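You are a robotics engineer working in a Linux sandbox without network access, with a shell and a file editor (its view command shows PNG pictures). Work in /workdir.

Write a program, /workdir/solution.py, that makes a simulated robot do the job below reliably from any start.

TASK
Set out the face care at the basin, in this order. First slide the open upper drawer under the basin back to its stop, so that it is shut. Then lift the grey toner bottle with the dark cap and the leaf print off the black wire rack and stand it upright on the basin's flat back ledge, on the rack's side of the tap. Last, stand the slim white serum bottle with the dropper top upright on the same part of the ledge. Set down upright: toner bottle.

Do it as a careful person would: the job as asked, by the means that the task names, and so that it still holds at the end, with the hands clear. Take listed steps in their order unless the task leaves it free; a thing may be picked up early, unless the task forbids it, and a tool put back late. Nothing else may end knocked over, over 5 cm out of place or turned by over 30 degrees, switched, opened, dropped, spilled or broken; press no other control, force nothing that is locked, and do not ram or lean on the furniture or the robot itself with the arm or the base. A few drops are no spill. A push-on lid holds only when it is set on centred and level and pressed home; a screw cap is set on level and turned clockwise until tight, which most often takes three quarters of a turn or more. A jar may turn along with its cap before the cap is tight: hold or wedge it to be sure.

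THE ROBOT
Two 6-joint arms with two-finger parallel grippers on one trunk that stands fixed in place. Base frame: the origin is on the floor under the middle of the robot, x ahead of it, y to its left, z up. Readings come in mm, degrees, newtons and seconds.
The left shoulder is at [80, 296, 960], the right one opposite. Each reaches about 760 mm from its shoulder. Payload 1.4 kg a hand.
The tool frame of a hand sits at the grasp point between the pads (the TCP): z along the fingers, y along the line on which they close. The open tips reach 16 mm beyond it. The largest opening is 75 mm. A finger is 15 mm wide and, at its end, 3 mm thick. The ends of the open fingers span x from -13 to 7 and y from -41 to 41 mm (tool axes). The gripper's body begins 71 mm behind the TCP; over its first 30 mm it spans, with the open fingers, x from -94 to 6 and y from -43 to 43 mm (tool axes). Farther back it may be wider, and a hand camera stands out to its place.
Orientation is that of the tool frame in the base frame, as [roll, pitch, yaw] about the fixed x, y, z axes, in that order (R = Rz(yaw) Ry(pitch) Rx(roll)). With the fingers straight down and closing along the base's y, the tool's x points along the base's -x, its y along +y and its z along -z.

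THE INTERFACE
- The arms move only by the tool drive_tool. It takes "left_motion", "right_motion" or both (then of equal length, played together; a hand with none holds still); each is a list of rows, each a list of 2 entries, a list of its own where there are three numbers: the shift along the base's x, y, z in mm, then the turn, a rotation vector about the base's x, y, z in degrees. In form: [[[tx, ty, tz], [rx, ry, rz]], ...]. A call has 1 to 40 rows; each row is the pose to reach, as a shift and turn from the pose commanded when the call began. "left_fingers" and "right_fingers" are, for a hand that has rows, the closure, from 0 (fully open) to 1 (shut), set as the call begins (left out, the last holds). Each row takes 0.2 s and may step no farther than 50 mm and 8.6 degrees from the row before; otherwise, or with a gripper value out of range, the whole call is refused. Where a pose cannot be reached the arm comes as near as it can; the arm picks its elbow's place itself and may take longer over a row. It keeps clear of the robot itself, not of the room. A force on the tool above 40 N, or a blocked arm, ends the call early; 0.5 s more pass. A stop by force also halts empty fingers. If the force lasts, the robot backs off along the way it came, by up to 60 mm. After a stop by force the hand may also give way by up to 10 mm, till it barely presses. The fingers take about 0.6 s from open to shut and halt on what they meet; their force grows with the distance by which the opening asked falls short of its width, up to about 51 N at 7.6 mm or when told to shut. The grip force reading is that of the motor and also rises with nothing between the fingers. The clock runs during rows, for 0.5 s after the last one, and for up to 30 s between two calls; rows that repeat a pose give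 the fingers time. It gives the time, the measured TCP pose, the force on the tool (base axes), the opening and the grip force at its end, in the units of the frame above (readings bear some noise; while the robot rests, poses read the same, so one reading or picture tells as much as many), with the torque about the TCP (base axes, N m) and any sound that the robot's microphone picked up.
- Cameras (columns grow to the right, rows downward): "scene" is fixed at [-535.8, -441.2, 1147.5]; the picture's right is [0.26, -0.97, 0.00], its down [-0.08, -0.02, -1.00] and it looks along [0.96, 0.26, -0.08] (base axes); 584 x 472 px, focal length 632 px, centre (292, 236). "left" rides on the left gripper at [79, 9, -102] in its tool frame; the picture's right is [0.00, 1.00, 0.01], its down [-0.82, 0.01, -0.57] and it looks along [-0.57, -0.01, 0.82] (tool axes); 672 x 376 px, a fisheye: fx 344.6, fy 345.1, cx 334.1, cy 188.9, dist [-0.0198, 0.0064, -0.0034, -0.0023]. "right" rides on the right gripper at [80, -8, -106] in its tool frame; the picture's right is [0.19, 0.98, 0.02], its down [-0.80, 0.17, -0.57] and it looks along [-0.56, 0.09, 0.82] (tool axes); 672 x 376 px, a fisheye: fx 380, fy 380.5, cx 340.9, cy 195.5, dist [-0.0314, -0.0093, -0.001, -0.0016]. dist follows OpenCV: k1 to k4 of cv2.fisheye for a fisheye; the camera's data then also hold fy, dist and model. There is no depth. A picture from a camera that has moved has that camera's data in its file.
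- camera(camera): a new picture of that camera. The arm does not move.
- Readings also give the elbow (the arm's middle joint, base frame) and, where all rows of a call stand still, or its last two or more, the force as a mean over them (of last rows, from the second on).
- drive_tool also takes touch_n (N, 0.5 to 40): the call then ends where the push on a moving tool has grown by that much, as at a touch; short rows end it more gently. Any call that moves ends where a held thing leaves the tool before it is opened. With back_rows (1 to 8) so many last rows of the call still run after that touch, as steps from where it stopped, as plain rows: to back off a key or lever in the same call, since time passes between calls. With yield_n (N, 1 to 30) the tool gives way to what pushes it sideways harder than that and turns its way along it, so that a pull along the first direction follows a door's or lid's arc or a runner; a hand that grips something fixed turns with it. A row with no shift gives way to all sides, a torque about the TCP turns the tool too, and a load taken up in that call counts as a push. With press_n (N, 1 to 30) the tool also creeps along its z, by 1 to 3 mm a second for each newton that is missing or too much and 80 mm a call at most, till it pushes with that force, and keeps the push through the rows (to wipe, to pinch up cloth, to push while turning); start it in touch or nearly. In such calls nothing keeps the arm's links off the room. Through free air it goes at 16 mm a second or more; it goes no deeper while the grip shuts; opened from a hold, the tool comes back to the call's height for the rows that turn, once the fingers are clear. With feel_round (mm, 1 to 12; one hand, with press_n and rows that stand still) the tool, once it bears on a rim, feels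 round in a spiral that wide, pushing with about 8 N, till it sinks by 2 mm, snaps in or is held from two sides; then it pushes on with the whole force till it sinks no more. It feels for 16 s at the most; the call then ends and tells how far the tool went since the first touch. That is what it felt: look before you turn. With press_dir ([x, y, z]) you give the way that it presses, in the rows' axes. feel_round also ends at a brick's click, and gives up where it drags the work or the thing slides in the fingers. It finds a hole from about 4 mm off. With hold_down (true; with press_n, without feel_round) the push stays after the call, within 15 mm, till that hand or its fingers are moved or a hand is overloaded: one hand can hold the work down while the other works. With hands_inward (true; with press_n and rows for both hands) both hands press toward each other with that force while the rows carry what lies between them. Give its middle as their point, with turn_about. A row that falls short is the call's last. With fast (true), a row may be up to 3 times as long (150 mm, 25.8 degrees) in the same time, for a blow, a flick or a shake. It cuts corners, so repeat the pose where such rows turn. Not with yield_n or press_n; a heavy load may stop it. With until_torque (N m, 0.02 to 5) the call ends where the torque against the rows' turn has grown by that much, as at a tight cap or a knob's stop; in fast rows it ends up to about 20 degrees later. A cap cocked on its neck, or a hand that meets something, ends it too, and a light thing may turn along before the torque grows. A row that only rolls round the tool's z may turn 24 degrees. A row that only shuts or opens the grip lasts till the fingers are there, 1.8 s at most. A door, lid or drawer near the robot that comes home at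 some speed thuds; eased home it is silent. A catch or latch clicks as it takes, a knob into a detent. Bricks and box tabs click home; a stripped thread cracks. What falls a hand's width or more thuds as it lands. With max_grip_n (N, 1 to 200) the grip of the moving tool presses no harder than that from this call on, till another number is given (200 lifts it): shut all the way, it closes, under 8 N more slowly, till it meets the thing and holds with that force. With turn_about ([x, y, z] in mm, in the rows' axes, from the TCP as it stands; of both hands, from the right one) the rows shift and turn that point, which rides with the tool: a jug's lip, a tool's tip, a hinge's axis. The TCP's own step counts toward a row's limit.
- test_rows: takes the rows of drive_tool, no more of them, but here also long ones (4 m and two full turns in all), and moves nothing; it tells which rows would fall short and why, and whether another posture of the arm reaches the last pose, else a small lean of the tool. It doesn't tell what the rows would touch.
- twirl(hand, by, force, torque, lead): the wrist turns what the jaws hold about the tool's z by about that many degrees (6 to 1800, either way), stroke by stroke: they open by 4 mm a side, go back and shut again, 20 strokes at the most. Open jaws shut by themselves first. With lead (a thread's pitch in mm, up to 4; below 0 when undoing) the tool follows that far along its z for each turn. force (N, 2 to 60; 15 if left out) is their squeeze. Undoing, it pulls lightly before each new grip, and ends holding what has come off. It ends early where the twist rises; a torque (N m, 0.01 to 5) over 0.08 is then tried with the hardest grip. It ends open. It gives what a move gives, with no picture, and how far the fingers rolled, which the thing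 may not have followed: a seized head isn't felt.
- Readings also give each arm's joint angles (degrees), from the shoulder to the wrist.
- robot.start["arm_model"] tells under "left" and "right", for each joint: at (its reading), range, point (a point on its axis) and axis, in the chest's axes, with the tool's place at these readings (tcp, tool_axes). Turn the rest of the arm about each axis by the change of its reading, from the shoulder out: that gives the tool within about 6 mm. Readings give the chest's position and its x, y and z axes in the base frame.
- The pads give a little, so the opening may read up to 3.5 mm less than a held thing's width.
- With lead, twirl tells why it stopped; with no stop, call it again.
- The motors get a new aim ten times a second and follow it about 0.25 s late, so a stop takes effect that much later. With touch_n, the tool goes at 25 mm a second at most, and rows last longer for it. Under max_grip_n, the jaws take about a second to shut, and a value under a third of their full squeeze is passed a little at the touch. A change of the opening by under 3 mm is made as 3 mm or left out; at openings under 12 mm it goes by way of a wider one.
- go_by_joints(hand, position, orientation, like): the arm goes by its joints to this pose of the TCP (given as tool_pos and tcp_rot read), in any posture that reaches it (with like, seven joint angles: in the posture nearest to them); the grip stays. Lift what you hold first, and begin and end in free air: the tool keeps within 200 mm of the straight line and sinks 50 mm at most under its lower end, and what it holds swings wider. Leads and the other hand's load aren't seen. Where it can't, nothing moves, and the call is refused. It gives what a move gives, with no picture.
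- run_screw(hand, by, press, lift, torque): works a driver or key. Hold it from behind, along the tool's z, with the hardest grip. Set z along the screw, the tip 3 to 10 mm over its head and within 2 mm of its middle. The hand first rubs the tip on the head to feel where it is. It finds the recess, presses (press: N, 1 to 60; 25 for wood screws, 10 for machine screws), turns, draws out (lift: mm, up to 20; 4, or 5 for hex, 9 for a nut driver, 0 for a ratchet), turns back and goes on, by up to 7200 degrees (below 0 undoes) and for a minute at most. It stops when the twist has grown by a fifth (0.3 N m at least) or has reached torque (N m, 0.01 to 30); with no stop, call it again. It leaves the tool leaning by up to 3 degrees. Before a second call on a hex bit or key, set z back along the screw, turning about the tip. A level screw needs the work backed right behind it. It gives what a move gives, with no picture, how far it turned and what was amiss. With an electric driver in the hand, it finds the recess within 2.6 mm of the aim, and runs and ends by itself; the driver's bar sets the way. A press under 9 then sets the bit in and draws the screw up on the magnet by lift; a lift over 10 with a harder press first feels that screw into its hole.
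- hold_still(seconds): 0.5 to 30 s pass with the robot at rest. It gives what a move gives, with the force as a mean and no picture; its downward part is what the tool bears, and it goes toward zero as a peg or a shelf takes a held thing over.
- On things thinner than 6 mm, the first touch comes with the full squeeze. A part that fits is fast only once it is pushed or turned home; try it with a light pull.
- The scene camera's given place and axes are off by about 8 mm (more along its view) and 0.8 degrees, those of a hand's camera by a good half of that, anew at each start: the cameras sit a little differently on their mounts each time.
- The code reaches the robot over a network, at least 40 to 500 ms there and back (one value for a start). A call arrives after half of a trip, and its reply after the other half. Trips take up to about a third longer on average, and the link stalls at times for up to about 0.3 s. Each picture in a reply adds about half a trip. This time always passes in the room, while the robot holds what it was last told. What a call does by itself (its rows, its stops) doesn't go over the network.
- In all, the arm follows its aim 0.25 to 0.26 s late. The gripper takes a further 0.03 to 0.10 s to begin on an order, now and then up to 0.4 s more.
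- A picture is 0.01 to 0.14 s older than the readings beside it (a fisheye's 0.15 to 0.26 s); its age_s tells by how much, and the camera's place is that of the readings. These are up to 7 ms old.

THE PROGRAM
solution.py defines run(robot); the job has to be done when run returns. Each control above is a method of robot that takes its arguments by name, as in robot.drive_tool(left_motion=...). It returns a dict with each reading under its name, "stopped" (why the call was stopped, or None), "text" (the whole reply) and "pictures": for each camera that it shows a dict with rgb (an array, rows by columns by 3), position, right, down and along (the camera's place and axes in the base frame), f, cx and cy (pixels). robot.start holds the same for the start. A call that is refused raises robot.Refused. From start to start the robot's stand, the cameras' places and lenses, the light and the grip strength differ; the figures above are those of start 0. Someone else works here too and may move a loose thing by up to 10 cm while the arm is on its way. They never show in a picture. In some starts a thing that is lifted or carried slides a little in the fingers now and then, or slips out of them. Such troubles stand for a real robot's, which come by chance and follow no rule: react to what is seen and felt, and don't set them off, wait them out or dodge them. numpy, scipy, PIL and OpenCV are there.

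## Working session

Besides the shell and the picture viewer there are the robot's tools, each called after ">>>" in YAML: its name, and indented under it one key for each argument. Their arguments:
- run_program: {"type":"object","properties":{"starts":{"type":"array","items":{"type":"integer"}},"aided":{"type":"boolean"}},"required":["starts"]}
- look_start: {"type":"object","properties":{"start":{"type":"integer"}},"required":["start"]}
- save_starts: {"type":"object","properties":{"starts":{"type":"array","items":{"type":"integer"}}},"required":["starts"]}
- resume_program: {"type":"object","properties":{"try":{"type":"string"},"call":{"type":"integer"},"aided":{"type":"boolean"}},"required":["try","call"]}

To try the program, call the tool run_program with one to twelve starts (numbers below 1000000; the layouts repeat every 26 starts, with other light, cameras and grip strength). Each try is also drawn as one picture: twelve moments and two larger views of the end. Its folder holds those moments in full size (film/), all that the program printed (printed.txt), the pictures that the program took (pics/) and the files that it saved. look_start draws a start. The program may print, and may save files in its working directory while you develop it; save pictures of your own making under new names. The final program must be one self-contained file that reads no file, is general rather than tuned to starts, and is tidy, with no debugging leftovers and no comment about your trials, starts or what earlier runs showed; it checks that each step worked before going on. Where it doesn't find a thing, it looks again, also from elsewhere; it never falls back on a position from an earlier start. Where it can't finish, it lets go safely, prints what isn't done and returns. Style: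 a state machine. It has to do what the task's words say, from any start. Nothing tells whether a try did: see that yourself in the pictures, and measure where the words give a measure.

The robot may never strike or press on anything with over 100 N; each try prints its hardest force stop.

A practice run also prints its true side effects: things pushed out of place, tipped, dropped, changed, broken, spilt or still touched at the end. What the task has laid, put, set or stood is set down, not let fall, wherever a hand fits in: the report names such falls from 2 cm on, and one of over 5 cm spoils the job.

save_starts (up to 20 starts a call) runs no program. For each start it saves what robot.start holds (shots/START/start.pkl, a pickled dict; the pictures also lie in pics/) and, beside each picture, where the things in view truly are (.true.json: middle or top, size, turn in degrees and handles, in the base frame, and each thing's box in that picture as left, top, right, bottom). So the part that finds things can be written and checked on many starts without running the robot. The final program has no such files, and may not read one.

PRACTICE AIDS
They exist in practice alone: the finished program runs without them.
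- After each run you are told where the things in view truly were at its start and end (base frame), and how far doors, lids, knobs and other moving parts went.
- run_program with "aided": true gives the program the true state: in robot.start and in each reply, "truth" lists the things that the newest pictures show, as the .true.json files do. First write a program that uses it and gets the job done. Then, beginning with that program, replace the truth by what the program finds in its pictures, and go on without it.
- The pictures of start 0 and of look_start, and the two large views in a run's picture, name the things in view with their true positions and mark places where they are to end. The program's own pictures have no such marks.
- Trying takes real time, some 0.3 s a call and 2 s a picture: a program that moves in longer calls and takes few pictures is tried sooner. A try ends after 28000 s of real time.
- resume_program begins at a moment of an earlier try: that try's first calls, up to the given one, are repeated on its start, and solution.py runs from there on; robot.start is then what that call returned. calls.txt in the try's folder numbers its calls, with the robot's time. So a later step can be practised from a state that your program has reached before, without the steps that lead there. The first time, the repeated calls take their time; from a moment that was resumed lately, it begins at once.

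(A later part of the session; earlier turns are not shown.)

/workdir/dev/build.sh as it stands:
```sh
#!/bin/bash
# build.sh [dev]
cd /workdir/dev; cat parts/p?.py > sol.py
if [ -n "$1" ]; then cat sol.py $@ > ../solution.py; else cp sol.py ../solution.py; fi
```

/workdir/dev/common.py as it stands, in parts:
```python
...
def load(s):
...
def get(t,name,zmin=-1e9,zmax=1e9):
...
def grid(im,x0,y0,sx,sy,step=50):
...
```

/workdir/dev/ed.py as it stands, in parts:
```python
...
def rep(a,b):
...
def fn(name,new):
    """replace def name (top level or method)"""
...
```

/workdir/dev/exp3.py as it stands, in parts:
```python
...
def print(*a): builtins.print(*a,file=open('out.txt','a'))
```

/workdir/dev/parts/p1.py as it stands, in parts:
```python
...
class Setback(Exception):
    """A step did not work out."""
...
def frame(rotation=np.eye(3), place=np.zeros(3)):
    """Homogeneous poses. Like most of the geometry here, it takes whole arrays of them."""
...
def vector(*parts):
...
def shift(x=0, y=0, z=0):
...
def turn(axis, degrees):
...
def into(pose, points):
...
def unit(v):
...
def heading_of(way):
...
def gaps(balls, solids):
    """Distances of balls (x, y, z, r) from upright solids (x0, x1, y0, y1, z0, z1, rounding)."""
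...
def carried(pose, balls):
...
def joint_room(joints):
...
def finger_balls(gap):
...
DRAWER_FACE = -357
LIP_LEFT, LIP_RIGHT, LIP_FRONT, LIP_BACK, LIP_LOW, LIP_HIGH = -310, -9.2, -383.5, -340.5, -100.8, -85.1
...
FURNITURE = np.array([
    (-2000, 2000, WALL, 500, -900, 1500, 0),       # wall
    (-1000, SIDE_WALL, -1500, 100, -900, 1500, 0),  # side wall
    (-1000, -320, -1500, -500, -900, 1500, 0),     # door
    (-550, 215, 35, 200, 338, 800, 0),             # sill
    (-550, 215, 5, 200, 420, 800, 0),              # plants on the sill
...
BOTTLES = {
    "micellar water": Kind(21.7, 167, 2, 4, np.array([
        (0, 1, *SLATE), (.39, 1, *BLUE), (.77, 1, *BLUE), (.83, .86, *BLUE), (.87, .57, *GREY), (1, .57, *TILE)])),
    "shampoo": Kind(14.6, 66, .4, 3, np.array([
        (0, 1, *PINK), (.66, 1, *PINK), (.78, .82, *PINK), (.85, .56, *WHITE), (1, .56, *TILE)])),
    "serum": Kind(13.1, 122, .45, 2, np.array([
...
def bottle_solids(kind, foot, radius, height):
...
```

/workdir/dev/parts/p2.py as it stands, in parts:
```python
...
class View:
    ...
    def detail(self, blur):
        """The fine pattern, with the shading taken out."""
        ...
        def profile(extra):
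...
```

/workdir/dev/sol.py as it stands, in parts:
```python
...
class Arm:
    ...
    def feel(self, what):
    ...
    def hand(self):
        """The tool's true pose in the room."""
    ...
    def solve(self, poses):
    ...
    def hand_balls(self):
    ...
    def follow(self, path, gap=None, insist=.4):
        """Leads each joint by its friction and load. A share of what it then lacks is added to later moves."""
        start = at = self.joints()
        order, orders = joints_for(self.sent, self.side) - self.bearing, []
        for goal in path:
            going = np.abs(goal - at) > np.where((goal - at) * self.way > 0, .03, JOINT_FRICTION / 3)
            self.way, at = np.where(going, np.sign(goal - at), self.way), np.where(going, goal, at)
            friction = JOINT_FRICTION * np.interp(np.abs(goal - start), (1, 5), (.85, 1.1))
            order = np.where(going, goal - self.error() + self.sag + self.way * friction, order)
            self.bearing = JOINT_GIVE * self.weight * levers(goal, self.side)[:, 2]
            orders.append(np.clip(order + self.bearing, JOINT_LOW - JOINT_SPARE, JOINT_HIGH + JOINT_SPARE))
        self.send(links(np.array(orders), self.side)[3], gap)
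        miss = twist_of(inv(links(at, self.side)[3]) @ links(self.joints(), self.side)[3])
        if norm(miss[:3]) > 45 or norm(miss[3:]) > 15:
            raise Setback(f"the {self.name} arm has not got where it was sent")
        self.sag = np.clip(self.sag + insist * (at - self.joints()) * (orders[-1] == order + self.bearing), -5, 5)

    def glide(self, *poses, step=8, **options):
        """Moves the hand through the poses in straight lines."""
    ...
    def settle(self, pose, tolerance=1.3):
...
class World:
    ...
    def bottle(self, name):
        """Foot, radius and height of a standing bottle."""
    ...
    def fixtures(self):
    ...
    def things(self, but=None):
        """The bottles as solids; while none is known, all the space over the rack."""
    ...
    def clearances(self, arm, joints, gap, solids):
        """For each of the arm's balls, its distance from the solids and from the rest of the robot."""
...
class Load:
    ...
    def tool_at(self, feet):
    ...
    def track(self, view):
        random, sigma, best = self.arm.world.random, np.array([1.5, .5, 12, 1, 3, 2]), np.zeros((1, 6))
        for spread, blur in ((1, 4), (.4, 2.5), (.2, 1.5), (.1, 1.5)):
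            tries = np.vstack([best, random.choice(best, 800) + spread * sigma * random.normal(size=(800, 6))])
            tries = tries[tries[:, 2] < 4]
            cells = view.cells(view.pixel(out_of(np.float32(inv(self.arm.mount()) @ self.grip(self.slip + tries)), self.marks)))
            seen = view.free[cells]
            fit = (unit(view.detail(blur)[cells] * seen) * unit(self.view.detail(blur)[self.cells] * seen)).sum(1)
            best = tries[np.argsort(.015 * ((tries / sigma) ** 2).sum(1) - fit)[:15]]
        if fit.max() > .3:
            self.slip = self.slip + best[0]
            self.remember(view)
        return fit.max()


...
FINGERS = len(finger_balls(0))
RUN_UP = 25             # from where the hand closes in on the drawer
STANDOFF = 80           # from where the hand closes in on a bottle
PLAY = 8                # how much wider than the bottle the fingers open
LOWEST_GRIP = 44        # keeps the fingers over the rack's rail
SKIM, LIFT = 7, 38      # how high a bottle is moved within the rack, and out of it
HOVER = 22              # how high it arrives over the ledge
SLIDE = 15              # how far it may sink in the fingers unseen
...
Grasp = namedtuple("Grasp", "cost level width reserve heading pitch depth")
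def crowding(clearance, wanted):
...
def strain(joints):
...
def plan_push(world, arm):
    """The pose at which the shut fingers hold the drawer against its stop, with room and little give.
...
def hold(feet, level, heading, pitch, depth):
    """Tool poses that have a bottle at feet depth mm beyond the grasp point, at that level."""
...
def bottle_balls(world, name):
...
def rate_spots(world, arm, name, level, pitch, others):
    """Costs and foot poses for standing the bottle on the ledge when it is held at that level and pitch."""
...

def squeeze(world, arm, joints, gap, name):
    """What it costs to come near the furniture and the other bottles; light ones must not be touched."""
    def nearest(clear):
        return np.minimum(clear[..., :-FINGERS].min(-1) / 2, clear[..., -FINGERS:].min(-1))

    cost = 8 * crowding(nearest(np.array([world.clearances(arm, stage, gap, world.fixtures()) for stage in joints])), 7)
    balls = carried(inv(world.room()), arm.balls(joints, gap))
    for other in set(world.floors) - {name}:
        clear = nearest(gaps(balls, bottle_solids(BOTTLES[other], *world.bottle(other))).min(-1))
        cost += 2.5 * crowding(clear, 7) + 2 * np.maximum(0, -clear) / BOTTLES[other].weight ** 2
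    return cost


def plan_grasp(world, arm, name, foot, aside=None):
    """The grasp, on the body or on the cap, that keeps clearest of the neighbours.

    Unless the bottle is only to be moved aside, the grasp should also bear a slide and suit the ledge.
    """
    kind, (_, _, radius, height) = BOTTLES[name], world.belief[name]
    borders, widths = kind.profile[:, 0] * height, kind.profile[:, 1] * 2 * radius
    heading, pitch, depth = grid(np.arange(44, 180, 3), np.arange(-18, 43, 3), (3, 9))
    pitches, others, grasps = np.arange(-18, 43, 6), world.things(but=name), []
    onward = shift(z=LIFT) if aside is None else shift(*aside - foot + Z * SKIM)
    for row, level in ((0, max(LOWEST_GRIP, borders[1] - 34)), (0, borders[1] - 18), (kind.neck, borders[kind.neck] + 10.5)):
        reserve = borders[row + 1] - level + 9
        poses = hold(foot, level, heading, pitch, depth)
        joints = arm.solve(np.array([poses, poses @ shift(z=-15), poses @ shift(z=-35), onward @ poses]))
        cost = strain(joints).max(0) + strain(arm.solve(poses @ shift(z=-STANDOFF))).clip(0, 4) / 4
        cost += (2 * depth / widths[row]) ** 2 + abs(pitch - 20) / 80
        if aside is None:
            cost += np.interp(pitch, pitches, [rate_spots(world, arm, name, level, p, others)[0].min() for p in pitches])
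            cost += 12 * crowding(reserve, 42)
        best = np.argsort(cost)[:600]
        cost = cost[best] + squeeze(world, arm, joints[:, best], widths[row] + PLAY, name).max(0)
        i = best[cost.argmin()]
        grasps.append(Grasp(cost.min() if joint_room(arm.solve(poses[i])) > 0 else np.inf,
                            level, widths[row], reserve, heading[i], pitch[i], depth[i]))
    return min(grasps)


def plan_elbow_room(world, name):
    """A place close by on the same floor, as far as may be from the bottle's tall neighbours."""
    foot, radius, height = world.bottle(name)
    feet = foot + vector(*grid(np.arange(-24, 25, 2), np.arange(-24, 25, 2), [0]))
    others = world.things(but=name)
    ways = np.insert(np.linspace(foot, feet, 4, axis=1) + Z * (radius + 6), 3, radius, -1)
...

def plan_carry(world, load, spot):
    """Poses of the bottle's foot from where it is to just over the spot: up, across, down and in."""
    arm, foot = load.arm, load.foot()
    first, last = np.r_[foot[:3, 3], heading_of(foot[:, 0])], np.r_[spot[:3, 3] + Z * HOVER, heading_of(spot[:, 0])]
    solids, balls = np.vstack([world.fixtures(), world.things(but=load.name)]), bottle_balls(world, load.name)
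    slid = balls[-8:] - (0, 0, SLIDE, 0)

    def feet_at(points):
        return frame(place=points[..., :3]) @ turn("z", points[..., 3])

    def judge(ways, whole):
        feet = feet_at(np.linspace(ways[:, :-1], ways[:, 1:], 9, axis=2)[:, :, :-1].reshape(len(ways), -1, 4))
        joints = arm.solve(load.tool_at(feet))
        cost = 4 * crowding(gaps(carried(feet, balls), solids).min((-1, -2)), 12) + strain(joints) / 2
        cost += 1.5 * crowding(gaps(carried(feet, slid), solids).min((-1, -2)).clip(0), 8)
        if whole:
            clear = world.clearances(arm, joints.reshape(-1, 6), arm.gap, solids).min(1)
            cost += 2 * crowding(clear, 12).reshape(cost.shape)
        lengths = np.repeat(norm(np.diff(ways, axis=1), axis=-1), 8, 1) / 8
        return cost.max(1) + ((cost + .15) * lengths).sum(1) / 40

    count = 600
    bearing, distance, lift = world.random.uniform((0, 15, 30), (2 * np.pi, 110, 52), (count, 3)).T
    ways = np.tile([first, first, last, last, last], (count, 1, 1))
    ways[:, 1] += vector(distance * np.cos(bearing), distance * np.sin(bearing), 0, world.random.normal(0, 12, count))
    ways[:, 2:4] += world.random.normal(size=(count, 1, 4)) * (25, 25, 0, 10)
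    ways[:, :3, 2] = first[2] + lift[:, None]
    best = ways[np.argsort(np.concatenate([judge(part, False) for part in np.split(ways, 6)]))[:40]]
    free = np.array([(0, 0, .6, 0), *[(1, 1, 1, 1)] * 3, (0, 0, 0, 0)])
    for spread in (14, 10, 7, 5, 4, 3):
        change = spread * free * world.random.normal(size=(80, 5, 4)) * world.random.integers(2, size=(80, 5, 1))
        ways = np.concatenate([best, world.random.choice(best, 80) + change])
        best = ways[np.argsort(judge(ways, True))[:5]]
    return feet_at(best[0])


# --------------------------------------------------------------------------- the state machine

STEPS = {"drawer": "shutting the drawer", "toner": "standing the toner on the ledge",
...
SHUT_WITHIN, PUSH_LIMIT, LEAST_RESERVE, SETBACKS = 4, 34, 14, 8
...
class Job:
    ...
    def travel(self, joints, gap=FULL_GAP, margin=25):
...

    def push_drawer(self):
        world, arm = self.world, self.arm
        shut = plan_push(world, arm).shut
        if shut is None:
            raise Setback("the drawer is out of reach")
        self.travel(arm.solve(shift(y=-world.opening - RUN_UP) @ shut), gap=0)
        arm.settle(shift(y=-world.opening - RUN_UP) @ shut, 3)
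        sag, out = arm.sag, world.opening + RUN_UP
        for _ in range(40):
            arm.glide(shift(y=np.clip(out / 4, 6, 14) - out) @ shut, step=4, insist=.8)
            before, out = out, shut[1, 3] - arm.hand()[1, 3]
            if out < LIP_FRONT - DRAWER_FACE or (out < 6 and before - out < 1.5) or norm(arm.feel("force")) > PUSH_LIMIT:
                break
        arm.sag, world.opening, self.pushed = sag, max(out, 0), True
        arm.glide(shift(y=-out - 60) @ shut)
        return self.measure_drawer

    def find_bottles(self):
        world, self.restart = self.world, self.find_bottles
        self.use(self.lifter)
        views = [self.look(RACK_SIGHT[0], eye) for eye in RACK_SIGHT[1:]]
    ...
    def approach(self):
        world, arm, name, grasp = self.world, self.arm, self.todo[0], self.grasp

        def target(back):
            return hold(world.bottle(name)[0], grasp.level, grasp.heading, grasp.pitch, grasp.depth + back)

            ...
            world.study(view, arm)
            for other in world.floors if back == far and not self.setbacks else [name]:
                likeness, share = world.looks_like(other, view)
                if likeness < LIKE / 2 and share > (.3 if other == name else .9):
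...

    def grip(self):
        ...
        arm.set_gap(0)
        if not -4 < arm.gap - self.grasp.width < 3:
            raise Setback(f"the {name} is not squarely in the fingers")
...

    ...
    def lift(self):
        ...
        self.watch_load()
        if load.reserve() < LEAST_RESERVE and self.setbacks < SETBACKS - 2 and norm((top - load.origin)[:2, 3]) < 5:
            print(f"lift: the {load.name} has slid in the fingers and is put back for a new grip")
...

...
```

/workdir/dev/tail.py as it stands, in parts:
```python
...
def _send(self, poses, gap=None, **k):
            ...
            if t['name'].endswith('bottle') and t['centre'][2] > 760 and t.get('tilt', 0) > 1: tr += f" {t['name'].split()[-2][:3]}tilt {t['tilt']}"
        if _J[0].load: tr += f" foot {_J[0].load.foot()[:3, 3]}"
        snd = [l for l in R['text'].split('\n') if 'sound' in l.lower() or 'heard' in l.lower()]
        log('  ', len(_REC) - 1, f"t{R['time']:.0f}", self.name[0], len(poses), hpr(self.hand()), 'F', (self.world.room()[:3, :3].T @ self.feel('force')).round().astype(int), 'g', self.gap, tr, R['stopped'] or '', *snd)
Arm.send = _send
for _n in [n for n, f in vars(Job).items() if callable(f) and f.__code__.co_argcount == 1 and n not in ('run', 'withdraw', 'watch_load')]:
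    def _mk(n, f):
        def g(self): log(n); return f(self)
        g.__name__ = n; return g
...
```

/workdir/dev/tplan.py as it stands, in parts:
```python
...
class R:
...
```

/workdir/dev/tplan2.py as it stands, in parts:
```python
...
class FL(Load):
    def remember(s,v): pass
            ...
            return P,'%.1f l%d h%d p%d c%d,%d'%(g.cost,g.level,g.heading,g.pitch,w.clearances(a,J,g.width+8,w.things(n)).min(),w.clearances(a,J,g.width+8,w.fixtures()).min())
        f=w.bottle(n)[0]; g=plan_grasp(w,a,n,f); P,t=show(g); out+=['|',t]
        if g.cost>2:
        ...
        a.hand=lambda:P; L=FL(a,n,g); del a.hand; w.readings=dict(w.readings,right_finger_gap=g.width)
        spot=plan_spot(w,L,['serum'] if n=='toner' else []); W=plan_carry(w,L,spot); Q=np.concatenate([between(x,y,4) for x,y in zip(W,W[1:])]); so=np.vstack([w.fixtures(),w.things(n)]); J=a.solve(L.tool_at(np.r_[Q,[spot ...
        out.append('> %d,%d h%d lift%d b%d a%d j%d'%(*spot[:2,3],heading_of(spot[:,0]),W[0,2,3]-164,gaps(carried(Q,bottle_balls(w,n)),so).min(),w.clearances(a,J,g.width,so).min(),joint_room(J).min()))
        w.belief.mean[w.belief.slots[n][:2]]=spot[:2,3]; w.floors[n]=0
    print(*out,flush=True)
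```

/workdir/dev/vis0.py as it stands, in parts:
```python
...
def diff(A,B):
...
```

```bash
cd /workdir/runs && sed -n '/^find_bottles/,$p' 012_start26/out.txt | cut -c1-130 | grep -v "locate" | awk '/^ [0-9]+ t/{ if ($0 ~ /foot|tilt/) print; next} {print}' | head -150
```

```text
find_bottles
 v08 n 276 jump [-3.9 -2.1 1.7]
 v09 n 245 jump [-0.7 0.8 -0.1]
 v10 n 441 jump [0. 0.1 -0.1] se[173. 1.1 12.7 124.3] to[84. 39.7 20.4 119.2]
choose_grasp
 grasp [4. 108.9 21.6 19.4 77. 0. 3. ]
 grasp [0.2 108.9 21.6 19.4 74. 18. 3. ]
 grasp [0.2 48.3 40.8 43. 83. 21. 9. ]
approach
 v11 n 228 jump [1.4 1.1 0.3] se[173.5 2. 12.8 124.5] to[83.9 39. 20.5 119.1]
 like micellar water 0.71 0.70
 like shampoo 0.87 0.86
 like serum 0.27 0.98
 like toner 0.96 0.86
 v12 n 210 jump [0.4 0. 0.1] se[173.7 2.5 12.8 124.5] to[84. 40. 20.5 119.1]
 like toner 0.96 0.86
 v13 n 203 jump [0.1 -0. 0.1] se[173.9 2.6 12.8 124.5] to[84.1 40.5 20.6 119.1]
 like toner 0.97 0.85
 v14 n 177 jump [0.3 -0.1 0.2] se[174.1 2.8 12.8 124.5] to[84.1 41.5 20.7 119.2]
 like toner 0.97 0.73
grip
edge_aside
 41 t101 r 7 [65.1 37.8 278.7 74.3 17.9 -0.1] F [6 -4 -5] g 22.00 foot [66.3 41.6 170.6] 
set_down
 v15 track 0.85 [0. 0. 0. 0. 0. 0.] 708
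 v16 n 153 jump [0.2 -0.6 0.4] se[174.2 2.6 12.8 124.5]
 43 t104 r 3 [65.2 38.6 271.6 74.1 17.9 -0.3] F [-5 4 2] g 22.00 foot [66.8 42.4 163.5] 
 44 t105 r 2 [65.4 37.7 271.5 74. 17.5 0.1] F [-4 5 3] g 22.00 foot [66.4 42.5 163.4] 
 45 t106 r 2 [65.6 37.7 271.5 74. 17.3 0.2] F [-5 4 4] g 22.00 foot [66.6 42.7 163.4] 
release
 46 t107 r 1 [66.4 38.4 271.1 73.9 17.4 -0. ] F [2 -3 -2] g 22.00 foot [67.7 43.2 163. ] 
find_bottles
 v17 n 447 jump [-0.5 0.1 -1.1] se[173.8 2.4 12.8 124.6] to[66.9 42.1 20.8 119.6]
 v18 n 474 jump [0.2 0.6 -0.2] se[173.8 2.4 12.8 124.6] to[66.4 43. 20.8 119.7]
 v19 n 472 jump [-0. 0. -0.] se[173.7 2.1 12.8 124.6] to[66.2 42.2 20.6 119.6]
choose_grasp
 grasp [0.2 48.5 41.2 43. 83. 21. 9. ]
approach
 v20 n 250 jump [0.2 -0.2 -0.3] se[174. 2.7 12.8 124.6] to[66.3 42.8 20.7 119.6]
 like micellar water 0.58 0.26
 like shampoo 0.64 1.00
 like serum 0.27 1.00
 like toner 0.87 1.00
 v21 n 221 jump [0.9 -0.3 -0.2] se[174.3 3. 12.9 124.6] to[66.3 43.1 20.7 119.6]
 like toner 0.87 0.91
 v22 n 166 jump [0.4 -0.3 0.2] se[174.5 3. 13. 124.5] to[66.3 43.4 20.7 119.7]
 like toner 0.75 0.93
 v23 n 131 jump [0. -0.2 0.3] se[174.6 3. 13. 124.5] to[66.2 42.8 20.7 119.5]
 like toner -0.19 0.34
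recover
find_bottles
 v24 n 534 jump [0.1 -1. -0.9] se[173.9 2.5 12.9 124.3] to[66.2 42.7 20.7 119.5]
 v25 n 398 jump [-0.4 1.2 -0.7] se[173.9 2.5 12.9 124.4] to[66.4 42.7 20.7 119.6]
 v26 n 412 jump [-0.1 0.1 -0.1] se[174.8 4. 12.8 125. ] to[66.1 40.9 20.5 119.8]
choose_grasp
 grasp [0.2 48.6 41.1 43. 83. 21. 9. ]
approach
 v27 n 261 jump [0.2 0.3 0. ] se[174.6 3.5 12.8 124.9] to[66.3 42.7 20.7 119.8]
 like toner 0.90 1.00
 v28 n 220 jump [0.3 -0.5 -0.1] se[174.8 3.4 12.9 124.8] to[66.3 43.3 20.7 119.8]
 like toner 0.88 1.00
 v29 n 171 jump [0.8 0.3 -0. ] se[174.9 3.4 13. 124.8] to[66.4 43.2 20.7 119.8]
 like toner 0.78 0.81
 v30 n 127 jump [0.1 -0.3 0.6] se[175. 3.3 13. 124.7] to[66.3 42.7 20.7 119.7]
 like toner 0.35 0.47
grip
lift
 84 t197 r 6 [64.7 32.8 260.9 82.7 21.2 -0.1] F [6 -4 -6] g 37.40 foot [65.7 42.2 212.3] 
 v31 track 1.00 [0. 0.2 3.3 0. -3.5 0.2] 1095
carry
 86 t204 r 32 [-53.8 -10. 69.3 81.9 24.9 -0.4] F [4 -2 -1] g 37.40 tontilt 4 foot [-52.7 -0.6 23.3] 
set_down
 v32 track 0.74 [0. 0.2 3.3 0. -3.5 0.2] 1234
 v33 n 174 jump [0.4 -0. -1. ] se[175. 3.5 13. 124.8]
 88 t207 r 4 [-53.8 -9.5 54.8 81.8 24.5 0. ] F [0 0 1] g 37.40 tontilt 3 foot [-52.9 0.2 8.9] 
 89 t208 r 1 [-52.6 -9.7 52.6 81.6 24.9 -0.9] F [-5 1 0] g 37.40 tontilt 4 foot [-51.2 -0.3 6.6] 
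 90 t210 r 3 [-54.2 -8.4 50. 81.8 24.5 0.4] F [-1 0 1] g 37.40 tontilt 3 foot [-53.6 1.4 4. ] 
 91 t211 r 3 [-54.8 -7.4 49.9 82.1 24.2 0.6] F [-1 0 1] g 37.40 tontilt 3 foot [-54.3 2.6 4. ] 
 92 t212 r 4 [-55.4 -6.2 49.5 82.1 23.8 1.1] F [-1 1 2] g 37.40 tontilt 3 foot [-55.2 4.2 3.8] 
 93 t214 r 5 [-55.6 -6. 49.4 82.1 23.7 1.5] F [2 -1 2] g 37.40 tontilt 3 foot [-55.6 4.6 3.7] 
release
 94 t215 r 1 [-55.8 -5.9 50. 82.1 23.5 1.6] F [-2 1 -1] g 37.40 tontilt 3 foot [-55.8 4.8 4.3] 
check_ledge
 v34 n 429 jump [-0.3 0.3 -0.7] se[174.2 3.2 13. 124.6] to[-56.7 4.1 20.9 119.4]
 like toner 0.86 1.00
find_bottles
 v35 n 522 jump [0.4 -0.4 0.2] se[173.6 2.9 12.9 124.6] to[-56.6 3.6 20.9 119.4]
 v36 n 294 jump [-0.1 1. 0.1] se[173.9 2.4 12.9 124.6] to[-56.6 3.6 20.9 119.4]
 v37 n 296 jump [-0. -0. -0.] to[-56.6 3.6 20.9 119.4] se[173.5 1.5 12.7 124.6]
choose_grasp
 grasp [1. 44. 25.5 32.3 71. 12. 3. ]
approach
 v38 n 322 jump [0.1 -0.2 0.2] to[-56.6 3.7 20.9 119.4] se[174. 2.6 12.7 124.4]
 like serum 0.53 1.00
 v39 n 254 jump [0.4 0.2 -0.1] to[-56.6 3.7 20.9 119.4] se[174. 2.8 12.7 124.5]
 like serum 0.58 0.98
 v40 n 218 jump [-0.3 -0.2 -0.8] to[-56.6 3.6 20.9 119.4] se[174. 2.8 12.7 124.5]
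 like serum 0.51 0.90
 v41 n 186 jump [0.6 -0. 0.3] to[-56.6 3.6 20.9 119.4] se[174. 3. 12.7 124.5]
 like serum 0.47 0.62
grip
lift
 116 t268 r 8 [172.3 0.7 267.3 71.2 12.5 0. ] F [0 -1 -3] g 24.10 foot [173.2 3.1 224.8] 
 v42 track 0.86 [0. 0. 0. 0. 0. 0.] 1231
carry
 119 t279 r 47 [10.1 -2.4 65.6 74.3 12.1 0.4] F [5 -4 0] g 24.10 foot [10.7 0.5 23.1] 
set_down
 v43 track 0.83 [0.5 0.1 0.4 -0.5 -0.3 -0.1] 1236
 v44 n 212 jump [0.8 0.3 -0.1] to[-55.7 2.5 20.9 119.6]
 121 t282 r 4 [9.5 -2.9 50.1 74. 12.3 0.4] F [0 -1 1] g 24.10 foot [10.6 0.4 8. ] 
 122 t284 r 3 [8.8 -2.6 42.9 74.4 12.8 0.8] F [-1 0 0] g 24.10 foot [9.4 0.5 0.7] 
 123 t284 r 1 [8.5 -2.9 41.6 74.4 12.7 1. ] F [0 0 1] g 24.10 foot [9.1 0.3 -0.5] 
 124 t286 r 2 [7.9 -2.9 40.9 74.2 12.2 1.3] F [5 -4 3] g 24.10 foot [8.3 0.7 -1.2] 
 125 t287 r 3 [8.1 -1.4 40.9 74.2 11.9 1.6] F [2 -2 2] g 24.10 foot [8.4 2.4 -1.2] 
release
 126 t288 r 1 [7.6 -1.8 41.4 74.3 11.9 1.6] F [-1 1 1] g 24.10 foot [7.9 2. -0.7] 
check_ledge
 v45 n 477 jump [-0.4 0.2 0.1] to[-55.7 2.2 20.8 119.3] se[8.4 2.2 12.7 124.5]
 like toner 0.92 1.00
 like serum 0.92 0.95
```

```bash
cd /workdir/runs && sed -n '1,/^find_bottles/p' 012_start15/out.txt | cut -c1-130 | tail -42; grep -B14 -A4 '^recover' 012_start3/out.txt | cut -c1-140
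```

```text
 opening 79.00
 4 t14 r 22 [20.5 -281.3 178.8 103.6 41.6 -17. ] F [-3 0 1] g 75.00 dr 80.0 
 v04 n 108 jump [-0. -0. -0.]
 v05 n 419 jump [-8.5 -1. 7. ]
measure_drawer
 push right 10.23 [-174.5 -392.1 -84.6 147.9 69.3 -119.9]
 push left 5.93 [-176.8 -394. -89.1 78.8 64.5 -124.9]
 6 t22 r 23 [167.9 -221.4 14.3 -88.8 88.8 142.9] F [-4 2 2] g 75.00 dr 80.0 
 7 t26 l 18 [-128. -360.1 173. 102.5 38.4 -14.7] F [-1 -2 -1] g 75.00 dr 80.0 
 v06 n 91 jump [-0. 0. -0.]
 v07 n 340 jump [-12.2 0.7 4.2]
 9 t31 l 8 [-138. -506.7 74.7 126.5 73.2 8.1] F [1 3 2] g 75.00 dr 80.0 
 v08 n 103 jump [-3.2 2.5 -1. ]
 opening 80.00
push_drawer
 push left 5.78 [-206.8 -395.7 -89.9 98.2 58.5 -113.2]
 11 t34 l 4 [-141.7 -507. 76.3 128.4 73.3 9.4] F [0 2 0] g 0.00 dr 80.0 
 12 t43 l 36 [-205.4 -503.8 -92.8 97.7 59.4 -113.5] F [1 2 -2] g 0.00 dr 80.0 
 13 t44 l 1 [-207.9 -501.6 -90. 98.7 58.6 -113. ] F [-1 0 -4] g 0.00 dr 80.0 
 14 t45 l 4 [-207.4 -484.1 -88.5 98. 58.1 -113. ] F [0 -2 2] g 0.00 dr 80.0 
 15 t47 l 4 [-206.4 -472.8 -92. 98.1 59.2 -113.4] F [0 -5 4] g 0.00 dr 78.5 
 16 t48 l 4 [-205.1 -467.9 -96.8 98. 60.9 -113.4] F [-1 -4 2] g 0.00 dr 75.2 
 17 t50 l 4 [-204.6 -465.3 -97.8 98.7 61.3 -112.9] F [0 -6 0] g 0.00 dr 73.9 
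 18 t52 l 5 [-205.9 -463.7 -97.5 99. 61.2 -112.6] F [0 -5 -2] g 0.00 dr 72.2 
 19 t53 l 4 [-205.3 -458.3 -96.8 98.7 60.7 -112.9] F [0 -4 0] g 0.00 dr 66.7 
 20 t54 l 4 [-204.8 -449.5 -95. 98.3 60.2 -113. ] F [-2 -4 -4] g 0.00 dr 57.1 
 21 t56 l 4 [-205. -435.3 -89.7 96.9 58.6 -114.3] F [0 -8 -1] g 0.00 dr 41.6 
 22 t58 l 3 [-205.3 -422.6 -85.2 96.7 57.8 -114.6] F [1 -6 -1] g 0.00 dr 29.3 
 23 t59 l 3 [-206.9 -407.3 -82.6 96.9 56.5 -114.3] F [0 -4 0] g 0.00 dr 13.0 
 24 t60 l 3 [-211.5 -380.2 -71.4 98.7 53. -113.1] F [-1 -2 2] g 0.00 dr 0.1 heard: thud
 25 t62 l 5 [-210.6 -377.3 -75.2 98. 57.6 -113.9] F [-2 -23 20] g 0.00 dr 0.5 
 26 t63 l 5 [-211.1 -379.9 -73.4 97.7 58.2 -113.4] F [1 -3 4] g 0.00 dr 0.0 stopped in row 4 (left hand): the force on the tool pa
recover
 27 t64 l 1 [-211.4 -379.5 -73.2 97.8 58.2 -113.6] F [0 -4 3] g 0.00 dr 0.0 
 28 t67 l 11 [-204.2 -420. -6.8 98.3 57.8 -113.8] F [1 3 -1] g 0.00 dr 0.0 
measure_drawer
 push right 34.03 [-331.5 -369.7 -131.9 142.6 0.2 -20. ]
 push left 5.97 [-199.1 -396.5 -86.2 94.2 53.9 -116.9]
 29 t73 l 22 [-155.4 -514.8 89.1 107.4 75.1 -3.7] F [-1 1 0] g 75.00 dr 0.0 
 v09 n 83 jump [-0.8 0.2 -0.1]
 opening 1.00
find_bottles
 v21 n 199 jump [0.5 -0.1 0.2] se[165.4 1.2 13. 119.9] to[66.8 42.1 20.4 117.8]
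 like toner 0.64 0.60
 64 t136 r 4 [64.1 12.9 211.1 86.2 -0.2 0.1] F [7 -5 -2] g 48.60 
 v22 n 161 jump [0.1 -0.1 0.2] se[165.6 1.1 13. 119.8] to[66.9 42. 20.5 117.7]
 like toner 0.26 0.36
 66 t139 r 5 [67.1 32.6 210.5 86.2 -0.2 0.1] F [11 -9 -2] g 48.60 
 67 t140 r 1 [67.7 33.6 210.4 85.6 -0.1 0.1] F [6 -6 -2] g 48.60 
 68 t141 r 1 [67. 33.6 210.5 86. -0.1 0.1] F [5 -5 0] g 48.60 
 69 t142 r 1 [65.8 34.1 209.9 86.1 -0. 0.1] F [2 -2 0] g 48.60 
 v23 n 131 jump [-0.1 0. 0.4] se[165.5 1.1 13. 119.9] to[67.1 41.9 20.5 117.7]
 like toner 0.32 0.16
 71 t144 r 1 [66.1 33.6 209. 85.8 0. 0.4] F [-4 4 0] g 48.60 
grip
 72 t146 r 4 [66.1 33.6 209. 85.7 0. 0.3] F [2 0 -1] g 36.60 
recover
 73 t147 r 1 [66.4 33.8 208.8 85.8 0. 0.3] F [3 -2 0] g 36.60 
 74 t149 r 4 [66.6 33.6 208.6 85.7 0. 0.3] F [2 -1 -1] g 48.60 
 75 t152 r 11 [59.6 -45.9 205.1 85.9 0.2 0.2] F [-7 4 0] g 48.60 
find_bottles
```

```bash
cd /workdir/dev && grep -n "track\|^grip" -A1 ../runs/012_start26/out.txt | grep -v "^--" | cut -c1-60 | sed -n 1,20p; python3 pv.py 012_start26 3 83 85 v31 87 115 v43; grep -h "track\|tilt" ../runs/012_start{3,15,16}/out.txt | sed 's/ F .* g / /' | cut -c1-120 | awk '/track/{print; c=0; next} c++<1'
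```

```text
68:grip
69- 39 t99 r 4 [83. 37.6 272.1 74.2 17.9 -0. ] F [1 -2 0] g 
73: v15 track 0.85 [0. 0. 0. 0. 0. 0.] 708
74- v16 n 153 jump [0.2 -0.6 0.4] se[174.2 2.6 12.8 124.5]
145:grip
146- 82 t193 r 4 [65.2 33.5 212.7 82.7 21.4 -0.3] F [4 -4 0]
149: v31 track 1.00 [0. 0.2 3.3 0. -3.5 0.2] 1095
150-carry
153: v32 track 0.74 [0. 0.2 3.3 0. -3.5 0.2] 1234
154- v33 n 174 jump [0.4 -0. -1. ] se[175. 3.5 13. 124.8]
196:grip
197- 114 t264 r 4 [171.7 0.8 206.5 71.1 12.2 0.1] F [0 -1 0]
200: v42 track 0.86 [0. 0. 0. 0. 0. 0.] 1231
201-carry
204: v43 track 0.83 [0.5 0.1 0.4 -0.5 -0.3 -0.1] 1236
205- v44 n 212 jump [0.8 0.3 -0.1] to[-55.7 2.5 20.9 119.6]
 v15 track 0.84 [0.5 0.1 -22.8 0.2 0.8 1.1] 0
 42 t94 r 3 [65.1 38.8 284.3 82.6 -12.6 -1.6] 21.30 tontilt 2 foot [67.3 41.3 156.4] 
 v31 track 0.00 [0. 0. 0. 0. 0. 0.] 0
 v32 track 0.00 [0. 0. 0. 0. 0. 0.] 0
 v42 track 0.84 [0. 0. 0. 0. 0. 0.] 1339
 v43 track 0.79 [-0.8 0. -0.3 -0.6 0.6 -1.6] 1339
 v17 track 0.87 [0. 0. 0. 0. 0. 0.] 672
 v26 track 0.91 [0.1 0.3 0.3 -0.5 1.1 -1.1] 992
 v27 track 0.78 [0.1 0.3 0.3 -0.5 1.1 -1.1] 1139
 78 t179 r 3 [-52.1 -2.3 50.6 91.6 19.7 1.1] 36.80 tontilt 2 foot [-53. 1.1 3.7] 
 v37 track 0.89 [0.4 -0.4 0.2 0.6 -0.1 0.2] 1195
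 v46 track 0.93 [0. 0. 0. 0. 0. 0.] 1041
 v47 track 0.86 [0. 0. 0. 0. 0. 0.] 1041
 v17 track 0.55 [0. 0. 0. 0. 0. 0.] 320
 v26 track 0.96 [0.2 -0. 0.1 0.4 -0.5 1.7] 1207
 v27 track 0.82 [0.1 0.1 0.1 0.2 -0.5 1.9] 1323
 v37 track 0.84 [0. 0. 0. 0. 0. 0.] 1346
 v38 track 0.63 [0.6 0.1 0.5 -0.8 -0.7 -0.6] 1336
 116 t244 r 1 [62.4 -33. 43.6 122.9 11.8 1.7] 26.00 sertilt 2 foot [56.2 -24.3 -0.8] 
```

View /tmp/a.png

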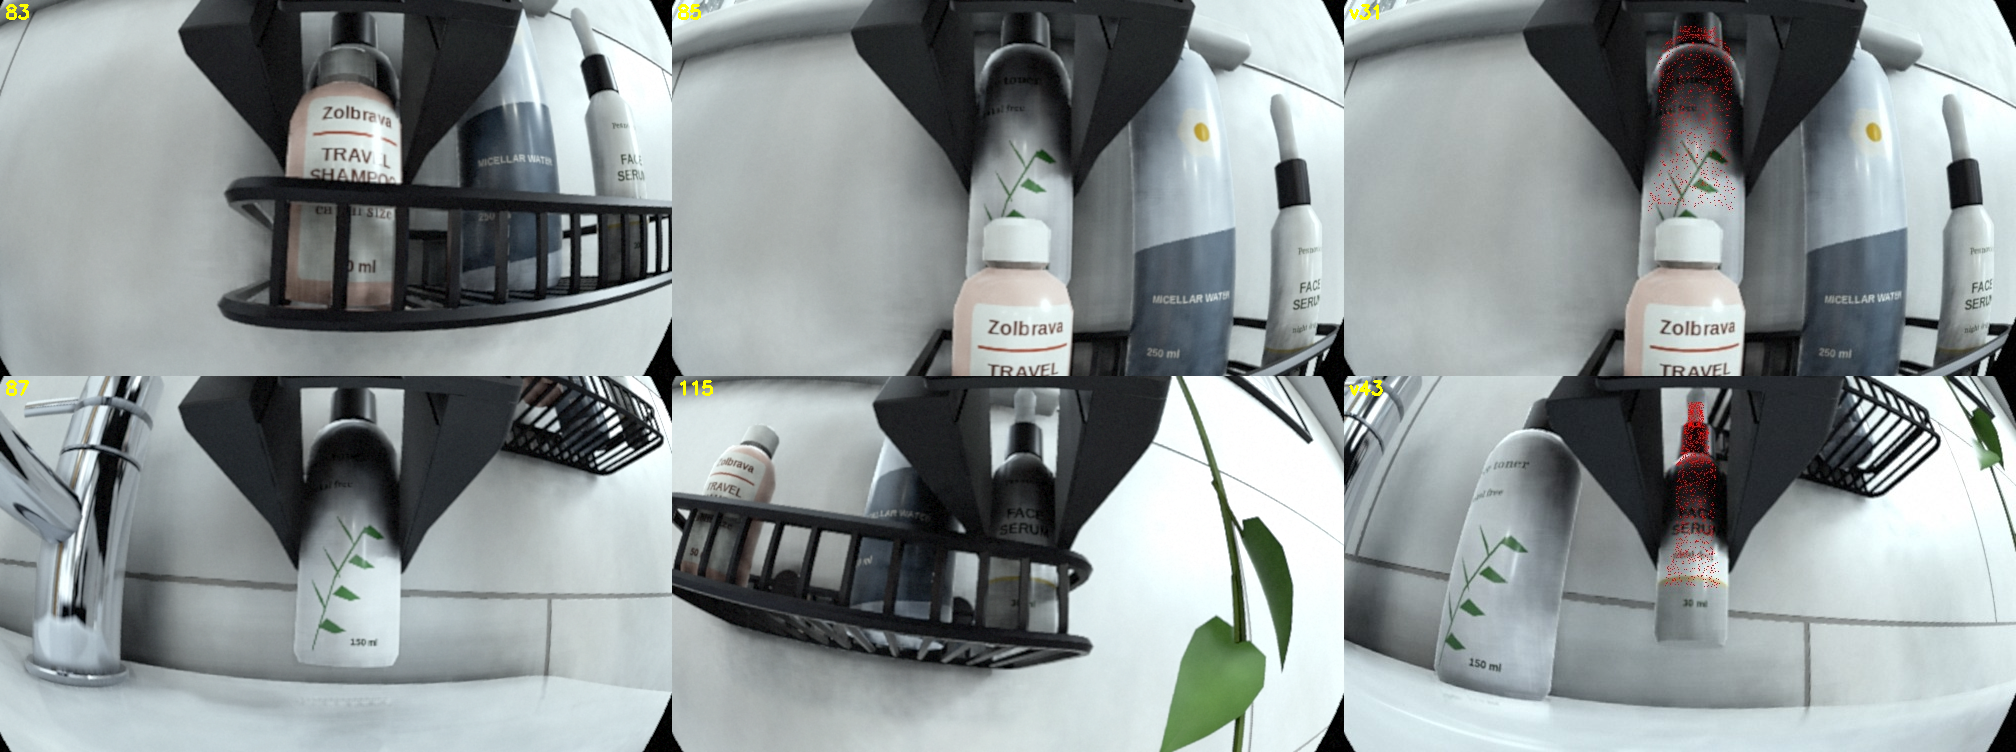

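```bash
cd /workdir/dev && python3 - <<'E'
from ed import *
rep("if not -4 < arm.gap - self.grasp.width < 3:","if not -7 < arm.gap - self.grasp.width < 3:")
rep('''            fit = (unit(view.detail(blur)[cells] * seen) * unit(self.view.detail(blur)[self.cells] * seen)).sum(1)
''','''            fit = (unit(view.detail(blur)[cells] * seen) * unit(self.view.detail(blur)[self.cells] * seen)).sum(1)
            fit *= np.minimum(seen.sum(1) / 600, 1)
''')
rep('''            self.slip = self.slip + best[0]
            self.remember(view)
''','''            self.slip = self.slip + best[0]
        self.remember(view)
''')
rep("            for other in world.floors if back == far and not self.setbacks else [name]:\n","            for other in world.floors if back == far and not self.setbacks else [name] if back > 20 else []:\n")
rep("        if norm(miss[:3]) > 45 or norm(miss[3:]) > 15:","        if insist and (norm(miss[:3]) > 45 or norm(miss[3:]) > 15):")
fn('push_drawer(','''
    def push_drawer(self):
        world, arm = self.world, self.arm
        shut = plan_push(world, arm).shut
        if shut is None:
            raise Setback("the drawer is out of reach")
        goal = out = world.opening + RUN_UP
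        self.travel(arm.solve(shift(y=-goal) @ shut), gap=0)
        arm.settle(shift(y=-goal) @ shut, 3)
        while out > LIP_FRONT - DRAWER_FACE and out - goal < 80 and norm(arm.feel("force")) < PUSH_LIMIT:
            step = np.clip(out / 4, 6, 14)
            goal -= step
            arm.glide(shift(y=-goal) @ shut, step=80, insist=0)
            before, out = out, shut[1, 3] - arm.hand()[1, 3]
            if out < 6 and before - out < step / 3:
                break
        world.opening, self.pushed = max(out, 0), True
        arm.glide(shift(y=-out - 60) @ shut)
        return self.measure_drawer
''')
fn('squeeze(','''
def squeeze(world, arm, poses, gap, name):
    """What it costs the hand to come near the furniture and the other bottles; light ones must not be touched."""
    balls = carried(poses, np.vstack([arm.hand_balls(), finger_balls(gap)]))

    def clearance(solids):
        clear = gaps(balls, solids).min(-1)
        return np.minimum(clear[..., :-FINGERS].min(-1) / 2, clear[..., -FINGERS:].min(-1))

    cost = 8 * crowding(clearance(FURNITURE), 7)
    for other in sorted(set(world.floors) - {name}):
        clear = clearance(bottle_solids(BOTTLES[other], *world.bottle(other)))
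        cost += 2.5 * crowding(clear, 7) + 2 * np.maximum(0, -clear) / BOTTLES[other].weight ** 2
    return cost
''')
fn('plan_grasp(','''
def plan_grasp(world, arm, name, foot, aside=None):
    """The grasp, on the body or on the cap, that keeps clearest of the neighbours.

    Unless the bottle is only to be moved aside, the grasp should also bear a slide and suit the ledge.
    """
    kind, (_, _, radius, height) = BOTTLES[name], world.belief[name]
    borders, widths = kind.profile[:, 0] * height, kind.profile[:, 1] * 2 * radius
    levels = (0, max(LOWEST_GRIP, borders[1] - 34)), (0, borders[1] - 18), (kind.neck, borders[kind.neck] + 10.5)
    heading, pitch, depth = grid(np.arange(44, 180, 2), np.arange(-21, 43, 3), (3, 9))
    pitches, others, grasps = np.arange(-21, 43, 7), world.things(but=name), []
    onward = shift(z=LIFT) if aside is None else shift(*aside - foot + Z * SKIM)
    for row, level in levels:
        reserve, gap = borders[row + 1] - level + 9, widths[row] + PLAY
        poses = hold(foot, level, heading, pitch, depth + np.array([[0], [15], [35], [STANDOFF]]))
        poses = np.concatenate([poses, [onward @ poses[0]]])
        joints = arm.solve(poses)
        cost = strain(joints[:3]).max(0) + strain(joints[3:]).clip(0, 4).sum(0) / 4
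        cost += (2 * depth / widths[row]) ** 2 + abs(pitch - 20) / 80
        if aside is None:
            cost += np.interp(pitch, pitches, [rate_spots(world, arm, name, level, p, others)[0].min() for p in pitches])
            cost += 12 * crowding(reserve, 42)
        else:
            cost += strain(joints[4])
        best = np.argsort(cost)[:1000]
        cost = cost[best] + squeeze(world, arm, poses[:, best], gap, name).max(0)
        cost += 8 * crowding(world.clearances(arm, joints[2, best], gap, world.fixtures())[:, :-FINGERS].min(1), 14)
        i = best[cost.argmin()]
        grasps.append(Grasp(cost.min() if joint_room(joints[0, i]) > 0 else np.inf,
                            level, widths[row], reserve, heading[i], pitch[i], depth[i]))
    return min(grasps)
''')
fn('plan_carry(','''
def plan_carry(world, load, spot):
    """Poses of the bottle's foot from where it is to just over the spot: up, across, down and in."""
    arm, foot = load.arm, load.foot()
    first = np.r_[foot[:3, 3], heading_of(foot[:, 0])]
    last = np.r_[spot[:3, 3] + Z * HOVER, heading_of(spot[:, 0])]
    solids, balls = np.vstack([world.fixtures(), world.things(but=load.name)]), bottle_balls(world, load.name)
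    slid = balls[-8:] - (0, 0, SLIDE, 0)

    def feet_at(points):
        return frame(place=points[..., :3]) @ turn("z", points[..., 3])

    def judge(ways, whole):
        feet = feet_at(np.linspace(ways[:, :-1], ways[:, 1:], 8, False, axis=2).reshape(len(ways), -1, 4))
        joints = arm.solve(load.tool_at(feet))
        cost = 4 * crowding(gaps(carried(feet, balls), solids).min((-1, -2)), 12) + strain(joints) / 2
        cost += 1.5 * crowding(gaps(carried(feet, slid), solids).min((-1, -2)).clip(0), 8)
        if whole:
            clear = world.clearances(arm, joints.reshape(-1, 6), arm.gap, solids).min(1)
            cost += 2 * crowding(clear, 12).reshape(cost.shape)
        lengths = np.repeat(norm(np.diff(ways, axis=1), axis=-1), 8, 1) / 8
        return cost[:, 8:].max(1) + ((cost + .15) * lengths).sum(1) / 40

    count = 600
    bearing, distance, lift = world.random.uniform((0, 15, 30), (2 * np.pi, 110, 52), (count, 3)).T
    ways = np.tile([first] * 3 + [last] * 3, (count, 1, 1))
    ways[:, 2] += vector(distance * np.cos(bearing), distance * np.sin(bearing), 0, 0)
    ways[:, 1:3, 3] += world.random.normal(size=(count, 1)) * (4, 14)
    ways[:, 3:5] += world.random.normal(size=(count, 1, 4)) * (25, 25, 0, 10)
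    ways[:, 1:4, 2] = first[2] + lift[:, None]
    best = ways[np.argsort(np.concatenate([judge(part, False) for part in np.split(ways, 6)]))[:40]]
    free = np.array([(0, 0, 0, 0), (.3, .3, .6, .3), *[(1, 1, 1, 1)] * 3, (0, 0, 0, 0)])
    for spread in (14, 10, 10, 7, 7, 5, 4, 3):
        change = spread * free * world.random.normal(size=(80, 6, 4)) * world.random.integers(2, size=(80, 6, 1))
        ways = np.concatenate([best, world.random.choice(best, 80) + change])
        best = ways[np.argsort(judge(ways, True))[:5]]
    return feet_at(best[0, 1:])
''')
rep("norm((top - load.origin)[:2, 3]) < 5:","norm((top - load.origin)[:2, 3]) < 30:")
s=open('tail.py').read()
s=s.replace('''        if _J[0].load: tr += f" foot {_J[0].load.foot()[:3, 3]}"
''','''        if _J[0].load:
            ld = _J[0].load; tr += f" foot {ld.foot()[:3, 3]}"; le = [t for t in _REC[0][2].get('truth', []) if t['name'] == 'basin ledge']
            for t in R.get('truth', []):
                if le and t['name'] == f'face {ld.name} bottle' and t['centre'][2] > 760:
                    W = shift(*le[0].get('top', le[0].get('centre'))) @ turn('z', self.belief['room'][3])
                    tr += f" true{into(W, np.array(t['centre']))[0] - (ld.foot() @ shift(z=t['size'][2] / 2))[:3, 3]}"
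''')
open('tail.py','w').write(s)
s=open('tplan2.py').read()
s=s.replace("lift%d b%d a%d j%d'%(*spot[:2,3],heading_of(spot[:,0]),W[0,2,3]-164,","lift%d,%d,%d h%d b%d a%d j%d'%(*spot[:2,3],heading_of(spot[:,0]),*(W[0]-L.origin)[:3,3],heading_of(W[0,:,0]),").replace("print(*out,","print(*out,int(time.time()-t0),")
open('tplan2.py','w').write(s)
E
grep -n "def room_of" -A6 common.py; ./build.sh tail.py; (python3 tplan2.py 9 0 17 4 > /tmp/o1 &) ; python3 tplan2.py 19 3 15 8; sleep 3; cat /tmp/o1
```

```text
20:def room_of(t):
21-    """room->base from truth; yaw refined with far points"""
22-    L=get(t,'basin ledge'); o=np.array(L['top'])
23-    dr=get(t,'upper vanity drawer')
24-    yaw=L['yaw']
25-    if dr is not None:
26-        h=np.array(dr['handles'][0])-o
19 | (28.0) 21.4 l107 h100 p-15 c-9,9 [-22   0] 6.6 l63 h96 p-9 c2,13 > 52,0 h130 lift0,0,37 h100 b4 a5 j6 | (15.3) 2.3 l83 h78 p3 c0,26 [ 6 -8] 11.5 l44 h82 p15 c6,8 > 9,-25 h138 lift0,0,51 h85 b13 a1 j12 8
3 | (6.7) 3.3 l107 h84 p-9 c0,17 [-20   2] 1.9 l47 h88 p3 c6,11 > 44,-18 h130 lift0,-3,46 h91 b6 a11 j18 | 5.3 l83 h80 p15 c5,14 > -20,-25 h98 lift1,-3,48 h80 b14 a10 j15 8
15 | (5.6) 0.9 l107 h68 p15 c3,7 [-20   0] 0.2 l47 h84 p21 c8,11 > -53,0 h90 lift2,-3,45 h78 b7 a14 j21 | (4.5) 0.9 l86 h80 p3 c3,13 [  0 -18] 0.9 l44 h70 p18 c6,6 > 9,-12 h74 lift0,0,45 h72 b16 a10 j18 8
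8 | (7.4) 3.7 l109 h80 p-15 c0,16 [-20   0] 1.6 l48 h86 p0 c8,10 > 52,-17 h130 lift0,2,42 h87 b5 a13 j15 | (5.0) 0.5 l83 h76 p15 c4,17 [ 2 -8] 2.9 l44 h70 p15 c5,6 > -50,-25 h98 lift1,0,52 h70 b16 a9 j4 8
9 | (26.5) 18.5 l111 h102 p-12 c-8,13 [-20   0] 6.6 l66 h96 p-12 c1,11 > 53,0 h130 lift0,0,35 h101 b3 a5 j12 | 10.6 l82 h86 p12 c5,13 > 0,-25 h130 lift0,3,45 h88 b11 a2 j10 9
0 | (4.4) 0.2 l108 h74 p18 c5,9 [-20   0] 0.2 l48 h84 p21 c10,12 > -52,0 h82 lift1,0,46 h80 b7 a16 j23 | 0.9 l44 h70 p18 c8,6 > 10,-12 h74 lift-8,-7,46 h62 b12 a9 j20 7
17 | (9.1) 5.9 l106 h86 p-15 c-1,13 [-22   2] 2.5 l46 h92 p0 c3,7 > 53,-18 h130 lift0,-1,43 h93 b6 a12 j11 | 5.4 l83 h74 p9 c5,29 > -20,-25 h98 lift6,5,49 h80 b13 a10 j19 9
4 | (7.7) 5.4 l108 h84 p-12 c-1,12 [-20   2] 2.1 l48 h90 p0 c4,9 > 53,-18 h130 lift-3,-2,46 h88 b7 a7 j17 | 6.5 l82 h78 p15 c9,12 > -50,-25 h114 lift-5,-4,49 h84 b12 a9 j11 8
```

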